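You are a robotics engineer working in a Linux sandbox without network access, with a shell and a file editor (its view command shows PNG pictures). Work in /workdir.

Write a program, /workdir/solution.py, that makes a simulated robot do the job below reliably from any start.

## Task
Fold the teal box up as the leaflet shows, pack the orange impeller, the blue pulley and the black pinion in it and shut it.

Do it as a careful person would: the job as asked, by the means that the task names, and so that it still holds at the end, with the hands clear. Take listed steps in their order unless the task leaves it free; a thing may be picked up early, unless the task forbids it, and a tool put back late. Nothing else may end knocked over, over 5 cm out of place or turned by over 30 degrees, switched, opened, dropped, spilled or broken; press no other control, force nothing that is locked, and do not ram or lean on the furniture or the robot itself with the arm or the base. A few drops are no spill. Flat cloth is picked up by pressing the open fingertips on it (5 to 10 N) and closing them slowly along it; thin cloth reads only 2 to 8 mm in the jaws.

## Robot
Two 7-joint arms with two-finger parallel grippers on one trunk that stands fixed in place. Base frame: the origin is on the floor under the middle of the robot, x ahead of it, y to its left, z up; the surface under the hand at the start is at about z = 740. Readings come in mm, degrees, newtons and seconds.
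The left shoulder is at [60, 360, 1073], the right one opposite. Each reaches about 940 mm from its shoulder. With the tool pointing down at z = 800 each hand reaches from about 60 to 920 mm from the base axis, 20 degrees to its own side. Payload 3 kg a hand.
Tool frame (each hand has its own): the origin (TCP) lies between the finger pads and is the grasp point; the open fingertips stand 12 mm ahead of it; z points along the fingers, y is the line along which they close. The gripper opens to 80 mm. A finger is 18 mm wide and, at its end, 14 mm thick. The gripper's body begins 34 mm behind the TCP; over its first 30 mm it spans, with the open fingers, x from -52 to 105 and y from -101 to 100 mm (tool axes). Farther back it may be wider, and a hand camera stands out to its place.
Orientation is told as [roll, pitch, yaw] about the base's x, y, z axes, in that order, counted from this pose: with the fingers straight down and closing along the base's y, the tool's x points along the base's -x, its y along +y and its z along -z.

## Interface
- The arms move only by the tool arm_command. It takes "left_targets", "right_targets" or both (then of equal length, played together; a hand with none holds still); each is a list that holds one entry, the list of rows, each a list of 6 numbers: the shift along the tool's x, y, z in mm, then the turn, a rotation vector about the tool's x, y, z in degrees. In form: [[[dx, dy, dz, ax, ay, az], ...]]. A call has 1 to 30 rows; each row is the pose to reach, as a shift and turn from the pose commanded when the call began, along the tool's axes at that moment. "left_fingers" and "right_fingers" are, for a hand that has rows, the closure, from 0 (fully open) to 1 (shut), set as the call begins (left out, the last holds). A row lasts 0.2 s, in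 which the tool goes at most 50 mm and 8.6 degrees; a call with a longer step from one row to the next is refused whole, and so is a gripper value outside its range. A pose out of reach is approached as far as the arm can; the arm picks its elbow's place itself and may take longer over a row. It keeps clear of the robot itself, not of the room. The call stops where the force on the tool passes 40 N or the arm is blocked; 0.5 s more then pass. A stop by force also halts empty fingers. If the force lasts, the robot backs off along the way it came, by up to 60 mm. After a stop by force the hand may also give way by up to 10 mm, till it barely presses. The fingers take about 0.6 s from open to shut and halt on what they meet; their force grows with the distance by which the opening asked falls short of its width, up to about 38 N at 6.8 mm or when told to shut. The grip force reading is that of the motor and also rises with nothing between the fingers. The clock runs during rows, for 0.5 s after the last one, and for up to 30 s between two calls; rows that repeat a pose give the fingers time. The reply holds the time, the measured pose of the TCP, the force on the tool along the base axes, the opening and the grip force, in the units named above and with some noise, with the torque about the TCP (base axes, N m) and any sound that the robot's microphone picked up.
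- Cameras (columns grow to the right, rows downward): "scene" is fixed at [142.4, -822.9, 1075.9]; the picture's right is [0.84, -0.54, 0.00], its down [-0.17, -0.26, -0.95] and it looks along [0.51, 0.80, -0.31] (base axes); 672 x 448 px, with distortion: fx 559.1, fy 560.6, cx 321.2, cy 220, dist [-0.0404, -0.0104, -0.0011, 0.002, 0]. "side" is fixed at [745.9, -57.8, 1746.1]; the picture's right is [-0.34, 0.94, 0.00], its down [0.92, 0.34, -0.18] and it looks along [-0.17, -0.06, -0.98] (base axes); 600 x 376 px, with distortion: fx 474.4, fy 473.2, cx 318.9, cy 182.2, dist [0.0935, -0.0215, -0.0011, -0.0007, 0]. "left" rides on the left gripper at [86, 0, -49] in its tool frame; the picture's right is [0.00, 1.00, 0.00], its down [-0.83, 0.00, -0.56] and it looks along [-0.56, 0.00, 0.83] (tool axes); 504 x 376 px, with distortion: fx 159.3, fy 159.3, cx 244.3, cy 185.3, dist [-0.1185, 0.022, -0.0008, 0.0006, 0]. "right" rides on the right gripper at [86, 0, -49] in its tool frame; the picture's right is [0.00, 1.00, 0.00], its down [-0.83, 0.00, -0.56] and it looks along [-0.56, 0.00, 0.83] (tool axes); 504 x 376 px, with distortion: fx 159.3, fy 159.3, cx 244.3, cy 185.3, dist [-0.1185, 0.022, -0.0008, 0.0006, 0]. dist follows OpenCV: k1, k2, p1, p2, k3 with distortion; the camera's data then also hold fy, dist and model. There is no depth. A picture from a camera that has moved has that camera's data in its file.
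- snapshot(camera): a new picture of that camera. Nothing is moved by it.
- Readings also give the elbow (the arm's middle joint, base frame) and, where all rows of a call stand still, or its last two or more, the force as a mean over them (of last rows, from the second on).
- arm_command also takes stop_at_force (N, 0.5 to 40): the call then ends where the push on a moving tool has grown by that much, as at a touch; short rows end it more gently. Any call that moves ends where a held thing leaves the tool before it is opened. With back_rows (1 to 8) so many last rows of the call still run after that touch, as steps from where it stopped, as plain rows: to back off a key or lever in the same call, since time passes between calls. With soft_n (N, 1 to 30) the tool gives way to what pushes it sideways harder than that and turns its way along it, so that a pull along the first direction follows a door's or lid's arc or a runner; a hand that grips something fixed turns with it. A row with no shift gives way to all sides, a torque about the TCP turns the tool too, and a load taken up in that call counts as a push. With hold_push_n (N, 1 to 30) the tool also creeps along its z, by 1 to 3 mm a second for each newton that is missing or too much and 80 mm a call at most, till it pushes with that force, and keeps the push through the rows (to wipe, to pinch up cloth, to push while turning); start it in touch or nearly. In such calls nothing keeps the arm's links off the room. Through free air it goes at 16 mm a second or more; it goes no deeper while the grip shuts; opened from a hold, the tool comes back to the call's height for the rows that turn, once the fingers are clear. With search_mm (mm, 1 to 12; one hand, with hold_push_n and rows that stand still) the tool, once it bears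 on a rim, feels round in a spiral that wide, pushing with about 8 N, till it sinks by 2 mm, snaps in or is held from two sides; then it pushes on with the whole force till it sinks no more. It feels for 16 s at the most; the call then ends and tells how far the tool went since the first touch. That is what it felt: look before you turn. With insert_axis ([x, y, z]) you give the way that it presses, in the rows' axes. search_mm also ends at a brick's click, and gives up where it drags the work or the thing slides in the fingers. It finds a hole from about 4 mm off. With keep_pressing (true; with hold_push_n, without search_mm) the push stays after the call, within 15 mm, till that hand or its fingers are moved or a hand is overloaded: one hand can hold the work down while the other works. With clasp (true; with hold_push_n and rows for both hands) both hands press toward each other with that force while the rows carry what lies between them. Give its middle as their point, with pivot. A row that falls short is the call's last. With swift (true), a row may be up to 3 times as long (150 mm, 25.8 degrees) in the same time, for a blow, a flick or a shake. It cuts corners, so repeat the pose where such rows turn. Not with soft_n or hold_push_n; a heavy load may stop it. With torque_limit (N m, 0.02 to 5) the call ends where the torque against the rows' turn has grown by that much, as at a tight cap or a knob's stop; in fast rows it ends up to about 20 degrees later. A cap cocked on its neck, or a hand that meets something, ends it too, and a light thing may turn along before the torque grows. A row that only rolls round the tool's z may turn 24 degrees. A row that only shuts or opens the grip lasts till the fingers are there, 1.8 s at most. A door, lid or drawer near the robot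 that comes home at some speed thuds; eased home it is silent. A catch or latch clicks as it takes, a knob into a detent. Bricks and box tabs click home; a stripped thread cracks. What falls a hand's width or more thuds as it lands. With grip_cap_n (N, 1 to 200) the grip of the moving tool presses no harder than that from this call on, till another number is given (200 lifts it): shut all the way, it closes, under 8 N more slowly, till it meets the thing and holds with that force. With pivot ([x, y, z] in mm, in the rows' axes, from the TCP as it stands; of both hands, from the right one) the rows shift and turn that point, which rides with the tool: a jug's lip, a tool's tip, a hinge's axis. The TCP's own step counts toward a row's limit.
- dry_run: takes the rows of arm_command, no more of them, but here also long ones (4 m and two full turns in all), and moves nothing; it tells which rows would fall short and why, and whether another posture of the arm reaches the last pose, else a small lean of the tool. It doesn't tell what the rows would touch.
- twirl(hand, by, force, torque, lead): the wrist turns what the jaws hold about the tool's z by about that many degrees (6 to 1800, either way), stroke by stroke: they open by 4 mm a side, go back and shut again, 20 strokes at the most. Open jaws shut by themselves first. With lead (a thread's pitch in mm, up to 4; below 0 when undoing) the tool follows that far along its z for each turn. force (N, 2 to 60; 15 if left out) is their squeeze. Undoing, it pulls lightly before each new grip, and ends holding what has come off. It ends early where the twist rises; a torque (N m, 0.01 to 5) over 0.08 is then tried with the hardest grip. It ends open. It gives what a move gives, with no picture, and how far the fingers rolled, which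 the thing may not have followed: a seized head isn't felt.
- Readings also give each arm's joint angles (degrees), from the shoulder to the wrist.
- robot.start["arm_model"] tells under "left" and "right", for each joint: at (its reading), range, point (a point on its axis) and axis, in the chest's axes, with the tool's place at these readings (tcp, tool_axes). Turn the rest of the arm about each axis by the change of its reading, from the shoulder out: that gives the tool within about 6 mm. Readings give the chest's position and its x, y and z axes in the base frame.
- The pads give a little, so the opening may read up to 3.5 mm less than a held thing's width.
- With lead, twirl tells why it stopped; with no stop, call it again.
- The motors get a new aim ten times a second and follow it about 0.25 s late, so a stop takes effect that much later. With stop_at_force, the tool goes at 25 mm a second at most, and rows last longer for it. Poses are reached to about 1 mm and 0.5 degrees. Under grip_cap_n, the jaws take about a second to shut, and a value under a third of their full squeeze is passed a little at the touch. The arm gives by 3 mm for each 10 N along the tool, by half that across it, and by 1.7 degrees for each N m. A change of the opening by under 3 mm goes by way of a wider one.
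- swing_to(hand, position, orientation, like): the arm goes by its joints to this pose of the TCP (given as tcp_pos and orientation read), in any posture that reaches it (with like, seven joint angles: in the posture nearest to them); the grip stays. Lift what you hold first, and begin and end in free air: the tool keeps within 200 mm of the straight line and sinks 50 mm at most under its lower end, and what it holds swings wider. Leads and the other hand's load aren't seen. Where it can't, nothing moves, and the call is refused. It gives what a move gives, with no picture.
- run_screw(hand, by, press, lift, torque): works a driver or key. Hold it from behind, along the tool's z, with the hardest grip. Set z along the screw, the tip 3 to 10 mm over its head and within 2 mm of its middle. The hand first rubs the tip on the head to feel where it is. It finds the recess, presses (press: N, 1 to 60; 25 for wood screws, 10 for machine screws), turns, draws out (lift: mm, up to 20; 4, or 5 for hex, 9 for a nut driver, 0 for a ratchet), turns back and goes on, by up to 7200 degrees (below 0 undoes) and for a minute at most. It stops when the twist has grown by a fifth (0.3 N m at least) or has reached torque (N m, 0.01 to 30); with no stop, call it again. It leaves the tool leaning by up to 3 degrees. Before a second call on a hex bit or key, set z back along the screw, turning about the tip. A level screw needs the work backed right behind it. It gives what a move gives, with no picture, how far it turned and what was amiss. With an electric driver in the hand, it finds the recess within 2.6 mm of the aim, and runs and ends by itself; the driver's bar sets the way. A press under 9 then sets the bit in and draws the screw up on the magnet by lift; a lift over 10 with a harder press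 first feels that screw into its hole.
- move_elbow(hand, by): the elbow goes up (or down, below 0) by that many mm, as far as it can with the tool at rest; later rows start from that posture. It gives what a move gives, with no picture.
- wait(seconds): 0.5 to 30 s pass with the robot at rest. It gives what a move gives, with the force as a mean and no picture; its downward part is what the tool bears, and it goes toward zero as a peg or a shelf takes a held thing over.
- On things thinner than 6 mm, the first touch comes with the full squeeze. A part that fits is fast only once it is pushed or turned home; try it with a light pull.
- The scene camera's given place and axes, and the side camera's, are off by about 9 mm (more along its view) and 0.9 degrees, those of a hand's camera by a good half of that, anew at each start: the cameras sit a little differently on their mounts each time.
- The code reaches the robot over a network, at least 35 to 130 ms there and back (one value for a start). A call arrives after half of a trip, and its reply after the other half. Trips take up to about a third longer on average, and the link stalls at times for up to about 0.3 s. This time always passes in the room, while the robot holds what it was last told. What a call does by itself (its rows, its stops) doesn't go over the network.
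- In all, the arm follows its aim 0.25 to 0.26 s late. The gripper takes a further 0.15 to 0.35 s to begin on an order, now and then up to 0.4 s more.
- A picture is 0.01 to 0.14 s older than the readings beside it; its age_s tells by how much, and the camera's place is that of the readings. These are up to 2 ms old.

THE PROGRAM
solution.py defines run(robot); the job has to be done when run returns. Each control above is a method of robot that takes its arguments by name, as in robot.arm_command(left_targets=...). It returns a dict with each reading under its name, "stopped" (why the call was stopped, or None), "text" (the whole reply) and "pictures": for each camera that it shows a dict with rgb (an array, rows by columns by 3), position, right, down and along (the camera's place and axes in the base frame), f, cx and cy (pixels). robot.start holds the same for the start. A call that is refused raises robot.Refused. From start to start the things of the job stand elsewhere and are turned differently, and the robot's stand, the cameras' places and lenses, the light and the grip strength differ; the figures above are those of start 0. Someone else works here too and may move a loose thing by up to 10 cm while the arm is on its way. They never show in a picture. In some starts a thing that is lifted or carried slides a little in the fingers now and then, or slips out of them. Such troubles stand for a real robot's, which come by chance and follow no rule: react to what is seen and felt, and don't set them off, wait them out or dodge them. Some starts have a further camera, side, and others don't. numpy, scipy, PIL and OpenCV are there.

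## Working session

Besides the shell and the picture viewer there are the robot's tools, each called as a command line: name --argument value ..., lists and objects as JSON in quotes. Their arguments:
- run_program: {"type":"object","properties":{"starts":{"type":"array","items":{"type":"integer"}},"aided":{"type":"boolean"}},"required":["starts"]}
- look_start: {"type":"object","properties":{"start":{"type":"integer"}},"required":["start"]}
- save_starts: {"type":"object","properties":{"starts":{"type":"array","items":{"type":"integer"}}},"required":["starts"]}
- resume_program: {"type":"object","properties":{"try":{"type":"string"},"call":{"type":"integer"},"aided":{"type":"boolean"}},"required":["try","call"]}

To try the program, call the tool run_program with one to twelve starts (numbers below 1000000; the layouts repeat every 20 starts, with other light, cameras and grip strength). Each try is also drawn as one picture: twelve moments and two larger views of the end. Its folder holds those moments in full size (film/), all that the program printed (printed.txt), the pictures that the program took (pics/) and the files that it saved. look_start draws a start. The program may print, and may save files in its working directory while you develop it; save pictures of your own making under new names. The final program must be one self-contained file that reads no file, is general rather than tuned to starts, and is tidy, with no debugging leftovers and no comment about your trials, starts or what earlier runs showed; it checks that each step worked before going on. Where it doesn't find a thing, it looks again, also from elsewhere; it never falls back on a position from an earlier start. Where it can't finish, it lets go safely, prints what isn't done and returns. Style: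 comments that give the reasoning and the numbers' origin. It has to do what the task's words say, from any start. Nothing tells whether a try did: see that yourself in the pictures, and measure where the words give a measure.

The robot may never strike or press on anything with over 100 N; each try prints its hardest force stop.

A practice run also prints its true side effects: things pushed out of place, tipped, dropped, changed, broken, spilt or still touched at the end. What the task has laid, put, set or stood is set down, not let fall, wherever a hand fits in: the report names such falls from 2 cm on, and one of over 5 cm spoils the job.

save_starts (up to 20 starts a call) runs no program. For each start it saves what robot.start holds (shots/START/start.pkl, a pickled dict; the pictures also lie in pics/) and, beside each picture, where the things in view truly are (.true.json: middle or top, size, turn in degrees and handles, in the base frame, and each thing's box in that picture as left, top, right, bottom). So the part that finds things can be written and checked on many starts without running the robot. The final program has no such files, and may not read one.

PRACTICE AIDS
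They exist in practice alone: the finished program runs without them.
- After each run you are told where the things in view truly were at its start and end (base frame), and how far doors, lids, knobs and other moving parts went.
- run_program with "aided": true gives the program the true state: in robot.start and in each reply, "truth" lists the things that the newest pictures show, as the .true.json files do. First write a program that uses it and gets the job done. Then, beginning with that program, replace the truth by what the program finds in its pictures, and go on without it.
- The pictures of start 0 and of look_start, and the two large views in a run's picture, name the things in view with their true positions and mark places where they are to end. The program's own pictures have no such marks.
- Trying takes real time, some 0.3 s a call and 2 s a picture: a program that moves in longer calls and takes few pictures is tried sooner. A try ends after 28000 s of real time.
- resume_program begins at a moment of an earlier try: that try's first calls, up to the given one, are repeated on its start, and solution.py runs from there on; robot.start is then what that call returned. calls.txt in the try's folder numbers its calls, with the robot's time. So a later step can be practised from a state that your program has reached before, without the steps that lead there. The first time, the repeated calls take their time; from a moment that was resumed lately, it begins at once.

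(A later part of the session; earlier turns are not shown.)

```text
truly, parts that move: teal box back wall turns from 90 (shut) to 0 (open) degrees: -0.1 at the start, -0.4 to 90.6 on the way, 90.5 at the end; teal box right back ear turns from 90 (shut) to 0 (open) degrees: -0 at the start, -35.9 to 172.1 on the way, 92.2 at the end; teal box lid turns from 90 (shut) to 0 (open) degrees: 0.1 at the start, -3.9 to 91.8 on the way, 91.8 at the end; teal box right lid wing turns from 90 (shut) to 0 (open) degrees: 0 at the start, 0 to 172 on the way, 92.5 at the end; teal box left back ear turns from 90 (shut) to 0 (open) degrees: -0 at the start, -26.8 to 172.1 on the way, 91.1 at the end; teal box right side turns from 90 (shut) to 0 (open) degrees: -0 at the start, -0 to 149.5 on the way, 89.5 at the end; teal box left lid wing turns from 90 (shut) to 0 (open) degrees: 0 at the start, 0 to 92 on the way, 87.9 at the end; teal box lid flap turns from 90 (shut) to 0 (open) degrees: -0 at the start, -0 to 153 on the way, 88.5 at the end
The box is packed and shut.

start 215: the program ran to its end; ended at 956 s after 578 calls; force stops 0; side effects: none; picture: runs/082_start215/film.png
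truly, at the start (base frame, mm): teal box middle [534.0, -124.0, 742.0], turned 174.0 degrees; orange impeller middle [431.0, 88.0, 752.0], turned -19.0 degrees; teal box inside top [534.0, -126.0, 743.0], turned 174.0 degrees; blue pulley middle [701.0, 48.0, 753.0], turned 83.0 degrees; black pinion middle [683.0, -52.0, 755.0], turned 173.0 degrees; teal box back wall middle [523.0, -236.0, 742.0], turned to -0.0 degrees (shut 90.0, open 0.0); teal box left back ear middle [629.0, -246.0, 742.0], turned to 0.0 degrees (shut 90.0, open 0.0); teal box lid middle [512.0, -342.0, 742.0], turned to 0.0 degrees (shut 90.0, open 0.0); teal box left lid wing middle [608.0, -356.0, 742.0], turned to -0.0 degrees (shut 90.0, open 0.0); teal box right back ear middle [416.0, -225.0, 742.0], turned to 0.0 degrees (shut 90.0, open 0.0); teal box left side middle [641.0, -135.0, 741.0], turned to -0.0 degrees (shut 90.0, open 0.0); teal box right lid wing middle [415.0, -336.0, 741.0], turned to 0.0 degrees (shut 90.0, open 0.0); box leaflet middle [809.0, -328.0, 873.0], turned -99.0 degrees; teal box right side middle [427.0, -113.0, 742.0], turned to 0.0 degrees (shut 90.0, open 0.0); teal box inner wall middle [551.0, 44.0, 742.0], turned to -0.0 degrees (shut 90.0, open 0.0); teal box lid flap middle [501.0, -444.0, 741.0], turned to 0.0 degrees (shut 90.0, open 0.0)
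truly, at the end (base frame, mm): teal box middle [522.0, -47.0, 741.0], turned -180.0 degrees; orange impeller middle [557.0, -61.0, 755.0], turned 72.0 degrees; teal box inside top [522.0, -49.0, 743.0], turned -180.0 degrees; blue pulley middle [520.0, -14.0, 756.0], turned -7.0 degrees; black pinion middle [488.0, -64.0, 756.0], turned 173.0 degrees; teal box wall top middle [521.0, 36.0, 793.0], turned to 79.2 degrees (shut 90.0, open 0.0); teal box front wall middle [521.0, 40.0, 767.0], turned to 89.6 degrees (shut 90.0, open 0.0); teal box inner wall middle [521.0, 33.0, 769.0], turned to 99.9 degrees (shut 90.0, open 0.0); teal box lid flap middle [521.0, 29.0, 765.0], turned to 88.5 degrees (shut 90.0, open 0.0); teal box left front ear middle [574.0, 37.0, 767.0], turned to 89.6 degrees (shut 90.0, open 0.0); teal box right front ear middle [469.0, 36.0, 767.0], turned to 89.6 degrees (shut 90.0, open 0.0); teal box back wall middle [522.0, -133.0, 767.0], turned to 90.5 degrees (shut 90.0, open 0.0); teal box lid middle [522.0, -52.0, 789.0], turned to 91.8 degrees (shut 90.0, open 0.0); teal box right back ear middle [469.0, -130.0, 767.0], turned to 90.0 degrees (shut 90.0, open 0.0); teal box left back ear middle [575.0, -129.0, 767.0], turned to 91.4 degrees (shut 90.0, open 0.0); teal box right lid wing middle [445.0, -49.0, 769.0], turned to 92.3 degrees (shut 90.0, open 0.0)
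truly, parts that move: teal box back wall turns from 90 (shut) to 0 (open) degrees: -0 at the start, -0.4 to 90.5 on the way, 90.5 at the end; teal box left back ear turns from 90 (shut) to 0 (open) degrees: 0 at the start, -27.3 to 172 on the way, 91.4 at the end; teal box lid turns from 90 (shut) to 0 (open) degrees: 0 at the start, -3.9 to 91.8 on the way, 91.8 at the end; teal box left lid wing turns from 90 (shut) to 0 (open) degrees: -0 at the start, -0 to 92.2 on the way, 87.9 at the end; teal box right back ear turns from 90 (shut) to 0 (open) degrees: 0 at the start, -31.2 to 172 on the way, 90 at the end; teal box left side turns from 90 (shut) to 0 (open) degrees: -0 at the start, -0 to 146.7 on the way, 89.5 at the end; teal box right lid wing turns from 90 (shut) to 0 (open) degrees: 0 at the start, -0.1 to 172 on the way, 92.3 at the end; teal box right side turns from 90 (shut) to 0 (open) degrees: 0 at the start, 0 to 148.2 on the way, 89.5 at the end
The box is packed and shut.

start 216: the program ran to its end; ended at 926 s after 554 calls; force stops 0; side effects: none; picture: runs/082_start216/film.png
truly, at the start (base frame, mm): teal box middle [558.0, -52.0, 741.0], turned -161.0 degrees; orange impeller middle [556.0, 215.0, 752.0], turned 120.0 degrees; teal box inside top [558.0, -54.0, 743.0], turned -161.0 degrees; blue pulley middle [641.0, 189.0, 753.0], turned 139.0 degrees; black pinion middle [428.0, 203.0, 753.0], turned 146.0 degrees; teal box back wall middle [595.0, -158.0, 741.0], turned to -0.0 degrees (shut 90.0, open 0.0); teal box left back ear middle [696.0, -122.0, 741.0], turned to 0.0 degrees (shut 90.0, open 0.0); teal box right back ear middle [494.0, -193.0, 741.0], turned to 0.0 degrees (shut 90.0,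 open 0.0); teal box lid middle [631.0, -259.0, 741.0], turned to 0.0 degrees (shut 90.0, open 0.0); teal box left side middle [659.0, -17.0, 741.0], turned to -0.0 degrees (shut 90.0, open 0.0); teal box right side middle [457.0, -88.0, 741.0], turned to -0.0 degrees (shut 90.0, open 0.0); teal box left lid wing middle [723.0, -230.0, 741.0], turned to 0.0 degrees (shut 90.0, open 0.0); teal box right lid wing middle [541.0, -294.0, 741.0], turned to 0.0 degrees (shut 90.0, open 0.0); box leaflet middle [872.0, -151.0, 873.0], turned -78.0 degrees; teal box front wall middle [520.0, 54.0, 741.0], turned to -0.0 degrees (shut 90.0, open 0.0); teal box inner wall middle [501.0, 108.0, 741.0], turned to -0.0 degrees (shut 90.0, open 0.0)
truly, at the end (base frame, mm): teal box middle [518.0, -47.0, 741.0], turned -179.0 degrees; orange impeller middle [552.0, -61.0, 755.0], turned 121.0 degrees; teal box inside top [518.0, -49.0, 743.0], turned -179.0 degrees; blue pulley middle [517.0, -12.0, 756.0], turned 51.0 degrees; black pinion middle [484.0, -59.0, 756.0], turned 147.0 degrees; teal box wall top middle [517.0, 36.0, 793.0], turned to 79.2 degrees (shut 90.0, open 0.0); teal box front wall middle [516.0, 40.0, 767.0], turned to 89.6 degrees (shut 90.0, open 0.0); teal box inner wall middle [517.0, 32.0, 769.0], turned to 99.9 degrees (shut 90.0, open 0.0); teal box lid flap middle [517.0, 29.0, 766.0], turned to 89.0 degrees (shut 90.0, open 0.0); teal box left front ear middle [569.0, 37.0, 767.0], turned to 89.6 degrees (shut 90.0, open 0.0); teal box right front ear middle [464.0, 35.0, 767.0], turned to 89.6 degrees (shut 90.0, open 0.0); teal box back wall middle [520.0, -134.0, 767.0], turned to 90.6 degrees (shut 90.0, open 0.0); teal box lid middle [519.0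, -52.0, 790.0], turned to 91.4 degrees (shut 90.0, open 0.0); teal box right back ear middle [467.0, -130.0, 767.0], turned to 92.9 degrees (shut 90.0, open 0.0); teal box left back ear middle [574.0, -128.0, 767.0], turned to 92.2 degrees (shut 90.0, open 0.0); teal box left lid wing middle [596.0, -47.0, 770.0], turned to 87.9 degrees (shut 90.0, open 0.0)
truly, parts that move: teal box back wall turns from 90 (shut) to 0 (open) degrees: -0 at the start, -0.5 to 90.6 on the way, 90.6 at the end; teal box left back ear turns from 90 (shut) to 0 (open) degrees: 0 at the start, -23.7 to 172.1 on the way, 92.2 at the end; teal box right back ear turns from 90 (shut) to 0 (open) degrees: 0 at the start, -39.8 to 172.1 on the way, 92.9 at the end; teal box lid turns from 90 (shut) to 0 (open) degrees: 0 at the start, -3.8 to 91.4 on the way, 91.4 at the end; teal box left side turns from 90 (shut) to 0 (open) degrees: -0 at the start, -0 to 145.5 on the way, 89.5 at the end; teal box right side turns from 90 (shut) to 0 (open) degrees: -0 at the start, -0 to 150.3 on the way, 89.5 at the end; teal box left lid wing turns from 90 (shut) to 0 (open) degrees: 0 at the start, 0 to 92.2 on the way, 87.9 at the end; teal box right lid wing turns from 90 (shut) to 0 (open) degrees: 0 at the start, 0 to 172 on the way, 93.3 at the end
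The box is packed and shut.

start 217: the program ran to its end; ended at 915 s after 563 calls; force stops 0; side effects: none; picture: runs/082_start217/film.png
truly, at the start (base frame, mm): teal box middle [521.0, -100.0, 741.0], turned 147.0 degrees; orange impeller middle [489.0, 151.0, 752.0], turned 96.0 degrees; teal box inside top [520.0, -101.0, 743.0], turned 147.0 degrees; blue pulley middle [562.0, 163.0, 753.0], turned -176.0 degrees; black pinion middle [640.0, 182.0, 753.0], turned 81.0 degrees; teal box left side middle [611.0, -158.0, 741.0], turned to -0.0 degrees (shut 90.0, open 0.0); teal box left back ear middle [549.0, -252.0, 741.0], turned to 0.0 degrees (shut 90.0, open 0.0); teal box left front ear middle [672.0, -64.0, 741.0], turned to -0.0 degrees (shut 90.0, open 0.0); box leaflet middle [873.0, -51.0, 873.0], turned -79.0 degrees; teal box back wall middle [459.0, -194.0, 741.0], turned to -0.0 degrees (shut 90.0, open 0.0); teal box front wall middle [582.0, -6.0, 741.0], turned to -0.0 degrees (shut 90.0, open 0.0); teal box left lid wing middle [480.0, -339.0, 741.0], turned to 0.0 degrees (shut 90.0, open 0.0); teal box wall top middle [598.0, 19.0, 741.0], turned to -0.0 degrees (shut 90.0, open 0.0); teal box right front ear middle [493.0, 53.0, 741.0], turned to -0.0 degrees (shut 90.0, open 0.0); teal box inner wall middle [614.0, 42.0, 741.0], turned to -0.0 degrees (shut 90.0, open 0.0); teal box lid middle [401.0, -283.0, 741.0], turned to 0.0 degrees (shut 90.0, open 0.0)
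truly, at the end (base frame, mm): teal box middle [527.0, -48.0, 741.0], turned 179.0 degrees; orange impeller middle [561.0, -64.0, 755.0], turned 97.0 degrees; teal box inside top [527.0, -50.0, 743.0], turned 179.0 degrees; blue pulley middle [529.0, -12.0, 756.0], turned 93.0 degrees; black pinion middle [494.0, -63.0, 756.0], turned 80.0 degrees; teal box wall top middle [528.0, 36.0, 793.0], turned to 82.0 degrees (shut 90.0, open 0.0); teal box front wall middle [528.0, 39.0, 767.0], turned to 89.5 degrees (shut 90.0, open 0.0); teal box inner wall middle [528.0, 32.0, 768.0], turned to 97.1 degrees (shut 90.0, open 0.0); teal box lid flap middle [528.0, 29.0, 768.0], turned to 89.6 degrees (shut 90.0, open 0.0); teal box right front ear middle [476.0, 36.0, 767.0], turned to 89.6 degrees (shut 90.0, open 0.0); teal box left front ear middle [581.0, 35.0, 767.0], turned to 89.6 degrees (shut 90.0, open 0.0); teal box back wall middle [526.0, -134.0, 767.0], turned to 90.5 degrees (shut 90.0, open 0.0); teal box lid middle [527.0, -52.0, 791.0], turned to 90.7 degrees (shut 90.0, open 0.0); teal box left back ear middle [579.0, -131.0, 767.0], turned to 91.8 degrees (shut 90.0, open 0.0); teal box right back ear middle [473.0, -130.0, 767.0], turned to 91.8 degrees (shut 90.0, open 0.0); teal box right lid wing middle [451.0, -49.0, 771.0], turned to 92.5 degrees (shut 90.0, open 0.0)
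truly, parts that move: teal box left side turns from 90 (shut) to 0 (open) degrees: -0 at the start, -0 to 142.3 on the way, 89.4 at the end; teal box left back ear turns from 90 (shut) to 0 (open) degrees: 0 at the start, -15.8 to 172 on the way, 91.8 at the end; teal box left front ear turns from 90 (shut) to 0 (open) degrees: -0 at the start, -15.8 to 152.8 on the way, 89.6 at the end; teal box back wall turns from 90 (shut) to 0 (open) degrees: -0 at the start, -0.4 to 90.6 on the way, 90.5 at the end; teal box front wall turns from 90 (shut) to 0 (open) degrees: -0 at the start, -0 to 90.6 on the way, 89.5 at the end; teal box left lid wing turns from 90 (shut) to 0 (open) degrees: 0 at the start, 0 to 91.4 on the way, 87.9 at the end; teal box wall top turns from 90 (shut) to 0 (open) degrees: -0 at the start, -0 to 96.2 on the way, 82 at the end; teal box right front ear turns from 90 (shut) to 0 (open) degrees: -0 at the start, -39.3 to 148.4 on the way, 89.6 at the end
The box is packed and shut.

start 218: the program ran to its end; ended at 998 s after 589 calls; force stops 0; side effects: none; picture: runs/082_start218/film.png
truly, at the start (base frame, mm): teal box middle [487.0, -48.0, 741.0], turned -178.0 degrees; orange impeller middle [395.0, 95.0, 755.0], turned -159.0 degrees; teal box inside top [487.0, -50.0, 743.0], turned -178.0 degrees; blue pulley middle [584.0, 207.0, 753.0], turned 32.0 degrees; black pinion middle [660.0, 122.0, 753.0], turned -47.0 degrees; teal box inner wall middle [480.0, 121.0, 741.0], turned to 0.0 degrees (shut 90.0, open 0.0); teal box wall top middle [481.0, 93.0, 741.0], turned to 0.0 degrees (shut 90.0, open 0.0); teal box front wall middle [482.0, 64.0, 741.0], turned to -0.0 degrees (shut 90.0, open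 0.0); teal box left front ear middle [589.0, 68.0, 741.0], turned to -0.0 degrees (shut 90.0, open 0.0); teal box right front ear middle [375.0, 60.0, 741.0], turned to -0.0 degrees (shut 90.0, open 0.0); teal box lid middle [495.0, -267.0, 741.0], turned to 0.0 degrees (shut 90.0, open 0.0); teal box back wall middle [491.0, -161.0, 741.0], turned to -0.0 degrees (shut 90.0, open 0.0); teal box left lid wing middle [592.0, -267.0, 741.0], turned to 0.0 degrees (shut 90.0, open 0.0); teal box left back ear middle [598.0, -156.0, 741.0], turned to 0.0 degrees (shut 90.0, open 0.0); teal box left side middle [594.0, -44.0, 741.0], turned to -0.0 degrees (shut 90.0, open 0.0); teal box right lid wing middle [399.0, -275.0, 741.0], turned to 0.0 degrees (shut 90.0, open 0.0)
truly, at the end (base frame, mm): teal box middle [520.0, -47.0, 741.0], turned -179.0 degrees; orange impeller middle [555.0, -61.0, 755.0], turned -160.0 degrees; teal box inside top [520.0, -48.0, 743.0], turned -179.0 degrees; blue pulley middle [518.0, -14.0, 756.0], turned -57.0 degrees; black pinion middle [488.0, -61.0, 756.0], turned 42.0 degrees; teal box wall top middle [519.0, 37.0, 793.0], turned to 80.4 degrees (shut 90.0, open 0.0); teal box front wall middle [519.0, 40.0, 767.0], turned to 89.5 degrees (shut 90.0, open 0.0); teal box inner wall middle [519.0, 33.0, 768.0], turned to 98.7 degrees (shut 90.0, open 0.0); teal box lid flap middle [519.0, 30.0, 765.0], turned to 88.7 degrees (shut 90.0, open 0.0); teal box left front ear middle [571.0, 37.0, 767.0], turned to 89.6 degrees (shut 90.0, open 0.0); teal box right front ear middle [466.0, 36.0, 767.0], turned to 89.6 degrees (shut 90.0, open 0.0); teal box back wall middle [520.0, -133.0, 767.0], turned to 90.5 degrees (shut 90.0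, open 0.0); teal box lid middle [520.0, -51.0, 789.0], turned to 91.6 degrees (shut 90.0, open 0.0); teal box left back ear middle [574.0, -129.0, 767.0], turned to 91.8 degrees (shut 90.0, open 0.0); teal box left lid wing middle [597.0, -48.0, 770.0], turned to 87.9 degrees (shut 90.0, open 0.0); teal box right lid wing middle [443.0, -49.0, 770.0], turned to 92.5 degrees (shut 90.0, open 0.0)
truly, parts that move: teal box inner wall turns from 90 (shut) to 0 (open) degrees: 0 at the start, 0 to 107.3 on the way, 98.7 at the end; teal box wall top turns from 90 (shut) to 0 (open) degrees: 0 at the start, 0 to 96.4 on the way, 80.4 at the end; teal box front wall turns from 90 (shut) to 0 (open) degrees: -0 at the start, -0.1 to 90.6 on the way, 89.5 at the end; teal box left front ear turns from 90 (shut) to 0 (open) degrees: -0 at the start, -23.5 to 152 on the way, 89.6 at the end; teal box right front ear turns from 90 (shut) to 0 (open) degrees: -0 at the start, -47.5 to 149.8 on the way, 89.6 at the end; teal box lid turns from 90 (shut) to 0 (open) degrees: 0 at the start, -2 to 91.6 on the way, 91.6 at the end; teal box back wall turns from 90 (shut) to 0 (open) degrees: -0 at the start, -0.2 to 90.6 on the way, 90.5 at the end; teal box left lid wing turns from 90 (shut) to 0 (open) degrees: 0 at the start, 0 to 91.3 on the way, 87.9 at the end
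Trying to fold the front: the pinion isn't in the hand
The box is packed and shut.

start 219: the program ran to its end; ended at 959 s after 574 calls; force stops 0; side effects: none; picture: runs/082_start219/film.png
truly, at the start (base frame, mm): teal box middle [472.0, -176.0, 741.0], turned -159.0 degrees; orange impeller middle [572.0, 61.0, 752.0], turned -111.0 degrees; teal box inside top [473.0, -177.0, 743.0], turned -159.0 degrees; blue pulley middle [649.0, -33.0, 753.0], turned -164.0 degrees; black pinion middle [453.0, 148.0, 753.0], turned 142.0 degrees; teal box back wall middle [512.0, -281.0, 741.0], turned to -0.0 degrees (shut 90.0, open 0.0); teal box left back ear middle [612.0, -242.0, 741.0], turned to 0.0 degrees (shut 90.0, open 0.0); teal box left side middle [572.0, -138.0, 741.0], turned to -0.0 degrees (shut 90.0, open 0.0); teal box lid middle [551.0, -381.0, 741.0], turned to 0.0 degrees (shut 90.0, open 0.0); teal box left lid wing middle [642.0, -349.0, 741.0], turned to 0.0 degrees (shut 90.0, open 0.0); box leaflet middle [809.0, -158.0, 873.0], turned -85.0 degrees; teal box right back ear middle [412.0, -318.0, 741.0], turned to 0.0 degrees (shut 90.0, open 0.0); teal box right side middle [372.0, -214.0, 741.0], turned to 0.0 degrees (shut 90.0, open 0.0); teal box right lid wing middle [461.0, -418.0, 741.0], turned to 0.0 degrees (shut 90.0, open 0.0); teal box front wall middle [432.0, -71.0, 741.0], turned to -0.0 degrees (shut 90.0, open 0.0); teal box left front ear middle [532.0, -32.0, 741.0], turned to -0.0 degrees (shut 90.0, open 0.0)
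truly, at the end (base frame, mm): teal box middle [518.0, -45.0, 741.0], turned -179.0 degrees; orange impeller middle [549.0, -63.0, 755.0], turned -116.0 degrees; teal box inside top [518.0, -47.0, 743.0], turned -179.0 degrees; blue pulley middle [514.0, -11.0, 756.0], turned 120.0 degrees; black pinion middle [484.0, -61.0, 756.0], turned -154.0 degrees; teal box wall top middle [517.0, 39.0, 793.0], turned to 79.7 degrees (shut 90.0, open 0.0); teal box front wall middle [517.0, 42.0, 767.0], turned to 89.5 degrees (shut 90.0, open 0.0); teal box inner wall middle [517.0, 35.0, 769.0], turned to 99.4 degrees (shut 90.0, open 0.0); teal box lid flap middle [517.0, 31.0, 765.0], turned to 88.6 degrees (shut 90.0, open 0.0); teal box left front ear middle [569.0, 39.0, 767.0], turned to 89.6 degrees (shut 90.0, open 0.0); teal box right front ear middle [464.0, 38.0, 767.0], turned to 89.6 degrees (shut 90.0, open 0.0); teal box back wall middle [519.0, -131.0, 767.0], turned to 90.5 degrees (shut 90.0, open 0.0); teal box lid middle [518.0, -49.0, 789.0], turned to 91.8 degrees (shut 90.0, open 0.0); teal box right back ear middle [466.0, -128.0, 767.0], turned to 92.3 degrees (shut 90.0, open 0.0); teal box left back ear middle [572.0, -126.0, 767.0], turned to 92.2 degrees (shut 90.0, open 0.0); teal box left lid wing middle [596.0, -46.0, 769.0], turned to 87.9 degrees (shut 90.0, open 0.0)
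truly, parts that move: teal box back wall turns from 90 (shut) to 0 (open) degrees: -0 at the start, -0.2 to 90.6 on the way, 90.5 at the end; teal box left back ear turns from 90 (shut) to 0 (open) degrees: 0 at the start, -27.9 to 172 on the way, 92.2 at the end; teal box left side turns from 90 (shut) to 0 (open) degrees: -0 at the start, -0 to 147.1 on the way, 89.5 at the end; teal box lid turns from 90 (shut) to 0 (open) degrees: 0 at the start, -3.1 to 91.8 on the way, 91.8 at the end; teal box left lid wing turns from 90 (shut) to 0 (open) degrees: 0 at the start, 0 to 91.1 on the way, 87.9 at the end; teal box right back ear turns from 90 (shut) to 0 (open) degrees: 0 at the start, -37.7 to 172 on the way, 92.3 at the end; teal box right side turns from 90 (shut) to 0 (open) degrees: 0 at the start, 0 to 149.9 on the way, 89.5 at the end; teal box right lid wing turns from 90 (shut) to 0 (open) degrees: 0 at the start, 0 to 172 on the way, 88.6 at the end
Trying to fold a side: the pinion isn't in the hand
The box is packed and shut.

start 220: the program ran to its end; ended at 926 s after 548 calls; force stops 0; side effects: none; picture: runs/082_start220/film.png
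truly, at the start (base frame, mm): teal box middle [643.0, -149.0, 741.0], turned 155.0 degrees; orange impeller middle [558.0, 134.0, 752.0], turned -69.0 degrees; teal box inside top [642.0, -151.0, 743.0], turned 155.0 degrees; blue pulley middle [665.0, 210.0, 753.0], turned 180.0 degrees; black pinion middle [635.0, 109.0, 753.0], turned -95.0 degrees; teal box back wall middle [596.0, -251.0, 741.0], turned to -0.0 degrees (shut 90.0, open 0.0); teal box lid middle [551.0, -348.0, 741.0], turned to 0.0 degrees (shut 90.0, open 0.0); teal box right lid wing middle [462.0, -310.0, 741.0], turned to 0.0 degrees (shut 90.0, open 0.0); teal box right back ear middle [499.0, -206.0, 741.0], turned to 0.0 degrees (shut 90.0, open 0.0); teal box left lid wing middle [637.0, -392.0, 741.0], turned to 0.0 degrees (shut 90.0, open 0.0); teal box left back ear middle [693.0, -296.0, 741.0], turned to 0.0 degrees (shut 90.0, open 0.0); teal box lid flap middle [508.0, -441.0, 741.0], turned to 0.0 degrees (shut 90.0, open 0.0); teal box right side middle [546.0, -104.0, 741.0], turned to -0.0 degrees (shut 90.0, open 0.0); teal box left side middle [740.0, -194.0, 741.0], turned to -0.0 degrees (shut 90.0, open 0.0); teal box front wall middle [690.0, -47.0, 741.0], turned to -0.0 degrees (shut 90.0, open 0.0); teal box right front ear middle [593.0, -2.0, 741.0], turned to -0.0 degrees (shut 90.0, open 0.0)
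truly, at the end (base frame, mm): teal box middle [556.0, -46.0, 741.0], turned -179.0 degrees; orange impeller middle [590.0, -61.0, 755.0], turned -68.0 degrees; teal box inside top [556.0, -47.0, 743.0], turned -179.0 degrees; blue pulley middle [557.0, -9.0, 756.0], turned 90.0 degrees; black pinion middle [522.0, -61.0, 756.0], turned -94.0 degrees; teal box wall top middle [555.0, 38.0, 793.0], turned to 83.0 degrees (shut 90.0, open 0.0); teal box front wall middle [554.0, 41.0, 767.0], turned to 89.5 degrees (shut 90.0, open 0.0); teal box inner wall middle [555.0, 34.0, 768.0], turned to 96.2 degrees (shut 90.0, open 0.0); teal box right front ear middle [503.0, 37.0, 766.0], turned to 89.6 degrees (shut 90.0, open 0.0); teal box lid flap middle [555.0, 31.0, 766.0], turned to 89.1 degrees (shut 90.0, open 0.0); teal box left front ear middle [607.0, 38.0, 767.0], turned to 89.6 degrees (shut 90.0, open 0.0); teal box back wall middle [557.0, -132.0, 767.0], turned to 90.6 degrees (shut 90.0, open 0.0); teal box lid middle [556.0, -50.0, 790.0], turned to 91.2 degrees (shut 90.0, open 0.0); teal box right back ear middle [505.0, -128.0, 766.0], turned to 92.7 degrees (shut 90.0, open 0.0); teal box left back ear middle [610.0, -127.0, 767.0], turned to 92.2 degrees (shut 90.0, open 0.0); teal box right lid wing middle [480.0, -49.0, 770.0], turned to 92.4 degrees (shut 90.0, open 0.0)
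truly, parts that move: teal box back wall turns from 90 (shut) to 0 (open) degrees: -0 at the start, -0.4 to 90.6 on the way, 90.6 at the end; teal box lid turns from 90 (shut) to 0 (open) degrees: 0 at the start, -5.3 to 91.2 on the way, 91.2 at the end; teal box right lid wing turns from 90 (shut) to 0 (open) degrees: 0 at the start, 0 to 172 on the way, 92.4 at the end; teal box right back ear turns from 90 (shut) to 0 (open) degrees: 0 at the start, -34.1 to 172.1 on the way, 92.7 at the end; teal box left lid wing turns from 90 (shut) to 0 (open) degrees: 0 at the start, 0 to 92.6 on the way, 87.9 at the end; teal box left back ear turns from 90 (shut) to 0 (open) degrees: 0 at the start, -25.9 to 172.1 on the way, 92.2 at the end; teal box lid flap turns from 90 (shut) to 0 (open) degrees: 0 at the start, 0 to 151.2 on the way, 89.1 at the end; teal box right side turns from 90 (shut) to 0 (open) degrees: -0 at the start, -0 to 148.9 on the way, 91.1 at the end
The box is packed and shut.

start 221: the program ran to its end; ended at 929 s after 549 calls; force stops 0; side effects: none; picture: runs/082_start221/film.png
truly, at the start (base frame, mm): teal box middle [450.0, -61.0, 742.0], turned -168.0 degrees; orange impeller middle [746.0, 129.0, 752.0], turned 30.0 degrees; teal box inside top [451.0, -63.0, 743.0], turned -168.0 degrees; blue pulley middle [499.0, 186.0, 753.0], turned 100.0 degrees; black pinion middle [607.0, 115.0, 753.0], turned -79.0 degrees; box leaflet middle [788.0, -185.0, 873.0], turned -85.0 degrees; teal box left lid wing middle [593.0, -257.0, 741.0], turned to 0.0 degrees (shut 90.0, open 0.0); teal box left back ear middle [579.0, -147.0, 742.0], turned to -0.0 degrees (shut 90.0, open 0.0); teal box lid middle [498.0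, -275.0, 741.0], turned to 0.1 degrees (shut 90.0, open 0.0); teal box back wall middle [474.0, -171.0, 742.0], turned to -0.1 degrees (shut 90.0, open 0.0); teal box lid flap middle [520.0, -375.0, 741.0], turned to -0.0 degrees (shut 90.0, open 0.0); teal box left side middle [555.0, -38.0, 742.0], turned to -0.0 degrees (shut 90.0, open 0.0); teal box right lid wing middle [404.0, -299.0, 741.0], turned to 0.0 degrees (shut 90.0, open 0.0); teal box right back ear middle [370.0, -193.0, 742.0], turned to -0.0 degrees (shut 90.0, open 0.0); teal box inner wall middle [414.0, 105.0, 742.0], turned to 0.0 degrees (shut 90.0, open 0.0); teal box left front ear middle [530.0, 72.0, 742.0], turned to 0.0 degrees (shut 90.0, open 0.0)
truly, at the end (base frame, mm): teal box middle [495.0, -47.0, 741.0], turned -179.0 degrees; orange impeller middle [528.0, -62.0, 755.0], turned 75.0 degrees; teal box inside top [495.0, -49.0, 743.0], turned -179.0 degrees; blue pulley middle [496.0, -11.0, 756.0], turned 10.0 degrees; black pinion middle [461.0, -63.0, 756.0], turned -79.0 degrees; teal box wall top middle [494.0, 36.0, 793.0], turned to 79.1 degrees (shut 90.0, open 0.0); teal box front wall middle [494.0, 40.0, 767.0], turned to 89.6 degrees (shut 90.0, open 0.0); teal box inner wall middle [494.0, 33.0, 769.0], turned to 100.0 degrees (shut 90.0, open 0.0); teal box lid flap middle [494.0, 29.0, 769.0], turned to 90.0 degrees (shut 90.0, open 0.0); teal box left front ear middle [547.0, 37.0, 767.0], turned to 89.6 degrees (shut 90.0, open 0.0); teal box right front ear middle [442.0, 36.0, 767.0], turned to 89.6 degrees (shut 90.0, open 0.0); teal box back wall middle [496.0, -133.0, 767.0], turned to 90.5 degrees (shut 90.0, open 0.0); teal box lid middle [495.0,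 -52.0, 791.0], turned to 90.3 degrees (shut 90.0, open 0.0); teal box right back ear middle [443.0, -131.0, 767.0], turned to 90.0 degrees (shut 90.0, open 0.0); teal box left back ear middle [549.0, -129.0, 767.0], turned to 92.1 degrees (shut 90.0, open 0.0); teal box left lid wing middle [573.0, -48.0, 772.0], turned to 87.8 degrees (shut 90.0, open 0.0)
truly, parts that move: teal box left lid wing turns from 90 (shut) to 0 (open) degrees: 0 at the start, 0 to 90.8 on the way, 87.8 at the end; teal box left back ear turns from 90 (shut) to 0 (open) degrees: -0 at the start, -27.4 to 172.1 on the way, 92.1 at the end; teal box lid turns from 90 (shut) to 0 (open) degrees: 0.1 at the start, -2 to 90.3 on the way, 90.3 at the end; teal box back wall turns from 90 (shut) to 0 (open) degrees: -0.1 at the start, -0.5 to 90.5 on the way, 90.5 at the end; teal box lid flap turns from 90 (shut) to 0 (open) degrees: -0 at the start, -0 to 147.1 on the way, 90 at the end; teal box left side turns from 90 (shut) to 0 (open) degrees: -0 at the start, -0 to 146.8 on the way, 89.3 at the end; teal box right lid wing turns from 90 (shut) to 0 (open) degrees: 0 at the start, -0.1 to 172 on the way, 92.6 at the end; teal box right back ear turns from 90 (shut) to 0 (open) degrees: -0 at the start, -43.3 to 172 on the way, 90 at the end
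The box is packed and shut.

start 222: the program ran to its end; ended at 976 s after 585 calls; force stops 0; side effects: none; picture: runs/082_start222/film.png
truly, at the start (base frame, mm): teal box middle [580.0, -120.0, 742.0], turned 170.0 degrees; orange impeller middle [476.0, 163.0, 752.0], turned 87.0 degrees; teal box inside top [580.0, -122.0, 743.0], turned 170.0 degrees; blue pulley middle [633.0, 244.0, 753.0], turned -96.0 degrees; black pinion middle [599.0, 138.0, 753.0], turned -170.0 degrees; teal box back wall middle [561.0, -231.0, 742.0], turned to -0.1 degrees (shut 90.0, open 0.0); teal box right back ear middle [456.0, -212.0, 742.0], turned to -0.0 degrees (shut 90.0, open 0.0); teal box right side middle [474.0, -102.0, 742.0], turned to -0.0 degrees (shut 90.0, open 0.0); teal box left back ear middle [667.0, -248.0, 742.0], turned to -0.0 degrees (shut 90.0, open 0.0); teal box left side middle [686.0, -138.0, 742.0], turned to -0.0 degrees (shut 90.0, open 0.0); teal box lid middle [543.0, -336.0, 741.0], turned to 0.1 degrees (shut 90.0, open 0.0); teal box front wall middle [599.0, -9.0, 742.0], turned to 0.0 degrees (shut 90.0, open 0.0); teal box right lid wing middle [447.0, -323.0, 741.0], turned to 0.0 degrees (shut 90.0, open 0.0); teal box right front ear middle [494.0, 9.0, 742.0], turned to 0.0 degrees (shut 90.0, open 0.0); box leaflet middle [835.0, -209.0, 873.0], turned -92.0 degrees; teal box wall top middle [604.0, 19.0, 742.0], turned to 0.0 degrees (shut 90.0, open 0.0)
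truly, at the end (base frame, mm): teal box middle [520.0, -46.0, 741.0], turned -179.0 degrees; orange impeller middle [552.0, -61.0, 755.0], turned 90.0 degrees; teal box inside top [520.0, -47.0, 743.0], turned -179.0 degrees; blue pulley middle [521.0, -8.0, 756.0], turned 174.0 degrees; black pinion middle [486.0, -61.0, 756.0], turned -169.0 degrees; teal box wall top middle [519.0, 38.0, 793.0], turned to 79.3 degrees (shut 90.0, open 0.0); teal box front wall middle [519.0, 41.0, 767.0], turned to 89.6 degrees (shut 90.0, open 0.0); teal box inner wall middle [519.0, 34.0, 769.0], turned to 99.8 degrees (shut 90.0, open 0.0); teal box lid flap middle [519.0, 31.0, 765.0], turned to 88.5 degrees (shut 90.0, open 0.0); teal box left front ear middle [571.0, 38.0, 767.0], turned to 89.6 degrees (shut 90.0, open 0.0); teal box right front ear middle [466.0, 37.0, 767.0], turned to 89.6 degrees (shut 90.0, open 0.0); teal box back wall middle [521.0, -132.0, 767.0], turned to 90.5 degrees (shut 90.0, open 0.0); teal box lid middle [520.0, -50.0, 789.0], turned to 91.8 degrees (shut 90.0, open 0.0); teal box left back ear middle [574.0, -127.0, 767.0], turned to 91.7 degrees (shut 90.0, open 0.0); teal box right lid wing middle [444.0, -48.0, 769.0], turned to 92.6 degrees (shut 90.0, open 0.0); teal box left lid wing middle [597.0, -47.0, 769.0], turned to 87.9 degrees (shut 90.0, open 0.0)
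truly, parts that move: teal box back wall turns from 90 (shut) to 0 (open) degrees: -0.1 at the start, -0.2 to 90.6 on the way, 90.5 at the end; teal box right back ear turns from 90 (shut) to 0 (open) degrees: -0 at the start, -41.6 to 172 on the way, 91.8 at the end; teal box right side turns from 90 (shut) to 0 (open) degrees: -0 at the start, -0 to 150.8 on the way, 89.5 at the end; teal box left back ear turns from 90 (shut) to 0 (open) degrees: -0 at the start, -25.5 to 172 on the way, 91.7 at the end; teal box left side turns from 90 (shut) to 0 (open) degrees: -0 at the start, -0 to 146.1 on the way, 89.5 at the end; teal box lid turns from 90 (shut) to 0 (open) degrees: 0.1 at the start, -1.9 to 91.8 on the way, 91.8 at the end; teal box front wall turns from 90 (shut) to 0 (open) degrees: 0 at the start, 0 to 90.6 on the way, 89.6 at the end; teal box right lid wing turns from 90 (shut) to 0 (open) degrees: 0 at the start, -0.1 to 172 on the way, 92.6 at the end
The box is packed and shut.

start 223: the program ran to its end; ended at 981 s after 566 calls; force stops 0; side effects: none; picture: runs/082_start223/film.png
truly, at the start (base frame, mm): teal box middle [523.0, -204.0, 742.0], turned -179.0 degrees; orange impeller middle [431.0, 131.0, 752.0], turned -169.0 degrees; teal box inside top [523.0, -205.0, 743.0], turned -179.0 degrees; blue pulley middle [500.0, 218.0, 753.0], turned 123.0 degrees; black pinion middle [605.0, 73.0, 753.0], turned -93.0 degrees; teal box left back ear middle [632.0, -314.0, 742.0], turned to -0.0 degrees (shut 90.0, open 0.0); teal box left side middle [630.0, -202.0, 742.0], turned to -0.0 degrees (shut 90.0, open 0.0); teal box back wall middle [525.0, -316.0, 742.0], turned to -0.1 degrees (shut 90.0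, open 0.0); teal box inner wall middle [520.0, -34.0, 742.0], turned to 0.0 degrees (shut 90.0, open 0.0); teal box left lid wing middle [623.0, -425.0, 741.0], turned to 0.0 degrees (shut 90.0, open 0.0); teal box lid middle [527.0, -423.0, 741.0], turned to 0.1 degrees (shut 90.0, open 0.0); teal box wall top middle [520.0, -63.0, 742.0], turned to 0.0 degrees (shut 90.0, open 0.0); teal box left front ear middle [628.0, -90.0, 742.0], turned to 0.0 degrees (shut 90.0, open 0.0); box leaflet middle [849.0, -86.0, 873.0], turned -105.0 degrees; teal box right back ear middle [418.0, -317.0, 742.0], turned to -0.0 degrees (shut 90.0, open 0.0); teal box front wall middle [521.0, -92.0, 742.0], turned to 0.0 degrees (shut 90.0, open 0.0)
truly, at the end (base frame, mm): teal box middle [521.0, -47.0, 741.0], turned -179.0 degrees; orange impeller middle [553.0, -61.0, 755.0], turned -168.0 degrees; teal box inside top [521.0, -49.0, 743.0], turned -179.0 degrees; blue pulley middle [521.0, -11.0, 756.0], turned 34.0 degrees; black pinion middle [488.0, -63.0, 756.0], turned -18.0 degrees; teal box wall top middle [519.0, 36.0, 793.0], turned to 79.7 degrees (shut 90.0, open 0.0); teal box front wall middle [519.0, 40.0, 767.0], turned to 89.5 degrees (shut 90.0, open 0.0); teal box inner wall middle [519.0, 33.0, 769.0], turned to 99.4 degrees (shut 90.0, open 0.0); teal box lid flap middle [519.0, 29.0, 765.0], turned to 88.7 degrees (shut 90.0, open 0.0); teal box left front ear middle [572.0, 37.0, 767.0], turned to 89.6 degrees (shut 90.0, open 0.0); teal box right front ear middle [467.0, 35.0, 767.0], turned to 89.6 degrees (shut 90.0, open 0.0); teal box back wall middle [522.0, -133.0, 767.0], turned to 90.5 degrees (shut 90.0, open 0.0); teal box right back ear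 middle [469.0, -130.0, 767.0], turned to 92.6 degrees (shut 90.0, open 0.0); teal box lid middle [521.0, -52.0, 789.0], turned to 91.6 degrees (shut 90.0, open 0.0); teal box left back ear middle [575.0, -128.0, 767.0], turned to 91.7 degrees (shut 90.0, open 0.0); teal box left lid wing middle [598.0, -48.0, 769.0], turned to 87.9 degrees (shut 90.0, open 0.0)
truly, parts that move: teal box left back ear turns from 90 (shut) to 0 (open) degrees: -0 at the start, -27.9 to 172.1 on the way, 91.7 at the end; teal box left side turns from 90 (shut) to 0 (open) degrees: -0 at the start, -0 to 147.1 on the way, 89.5 at the end; teal box back wall turns from 90 (shut) to 0 (open) degrees: -0.1 at the start, -0.3 to 90.6 on the way, 90.5 at the end; teal box inner wall turns from 90 (shut) to 0 (open) degrees: 0 at the start, 0 to 110.9 on the way, 99.4 at the end; teal box left lid wing turns from 90 (shut) to 0 (open) degrees: 0 at the start, 0 to 91.6 on the way, 87.9 at the end; teal box lid turns from 90 (shut) to 0 (open) degrees: 0.1 at the start, -1.9 to 91.6 on the way, 91.6 at the end; teal box wall top turns from 90 (shut) to 0 (open) degrees: 0 at the start, 0 to 94.3 on the way, 79.7 at the end; teal box left front ear turns from 90 (shut) to 0 (open) degrees: 0 at the start, -27.9 to 151.5 on the way, 89.6 at the end
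The box is packed and shut.
```

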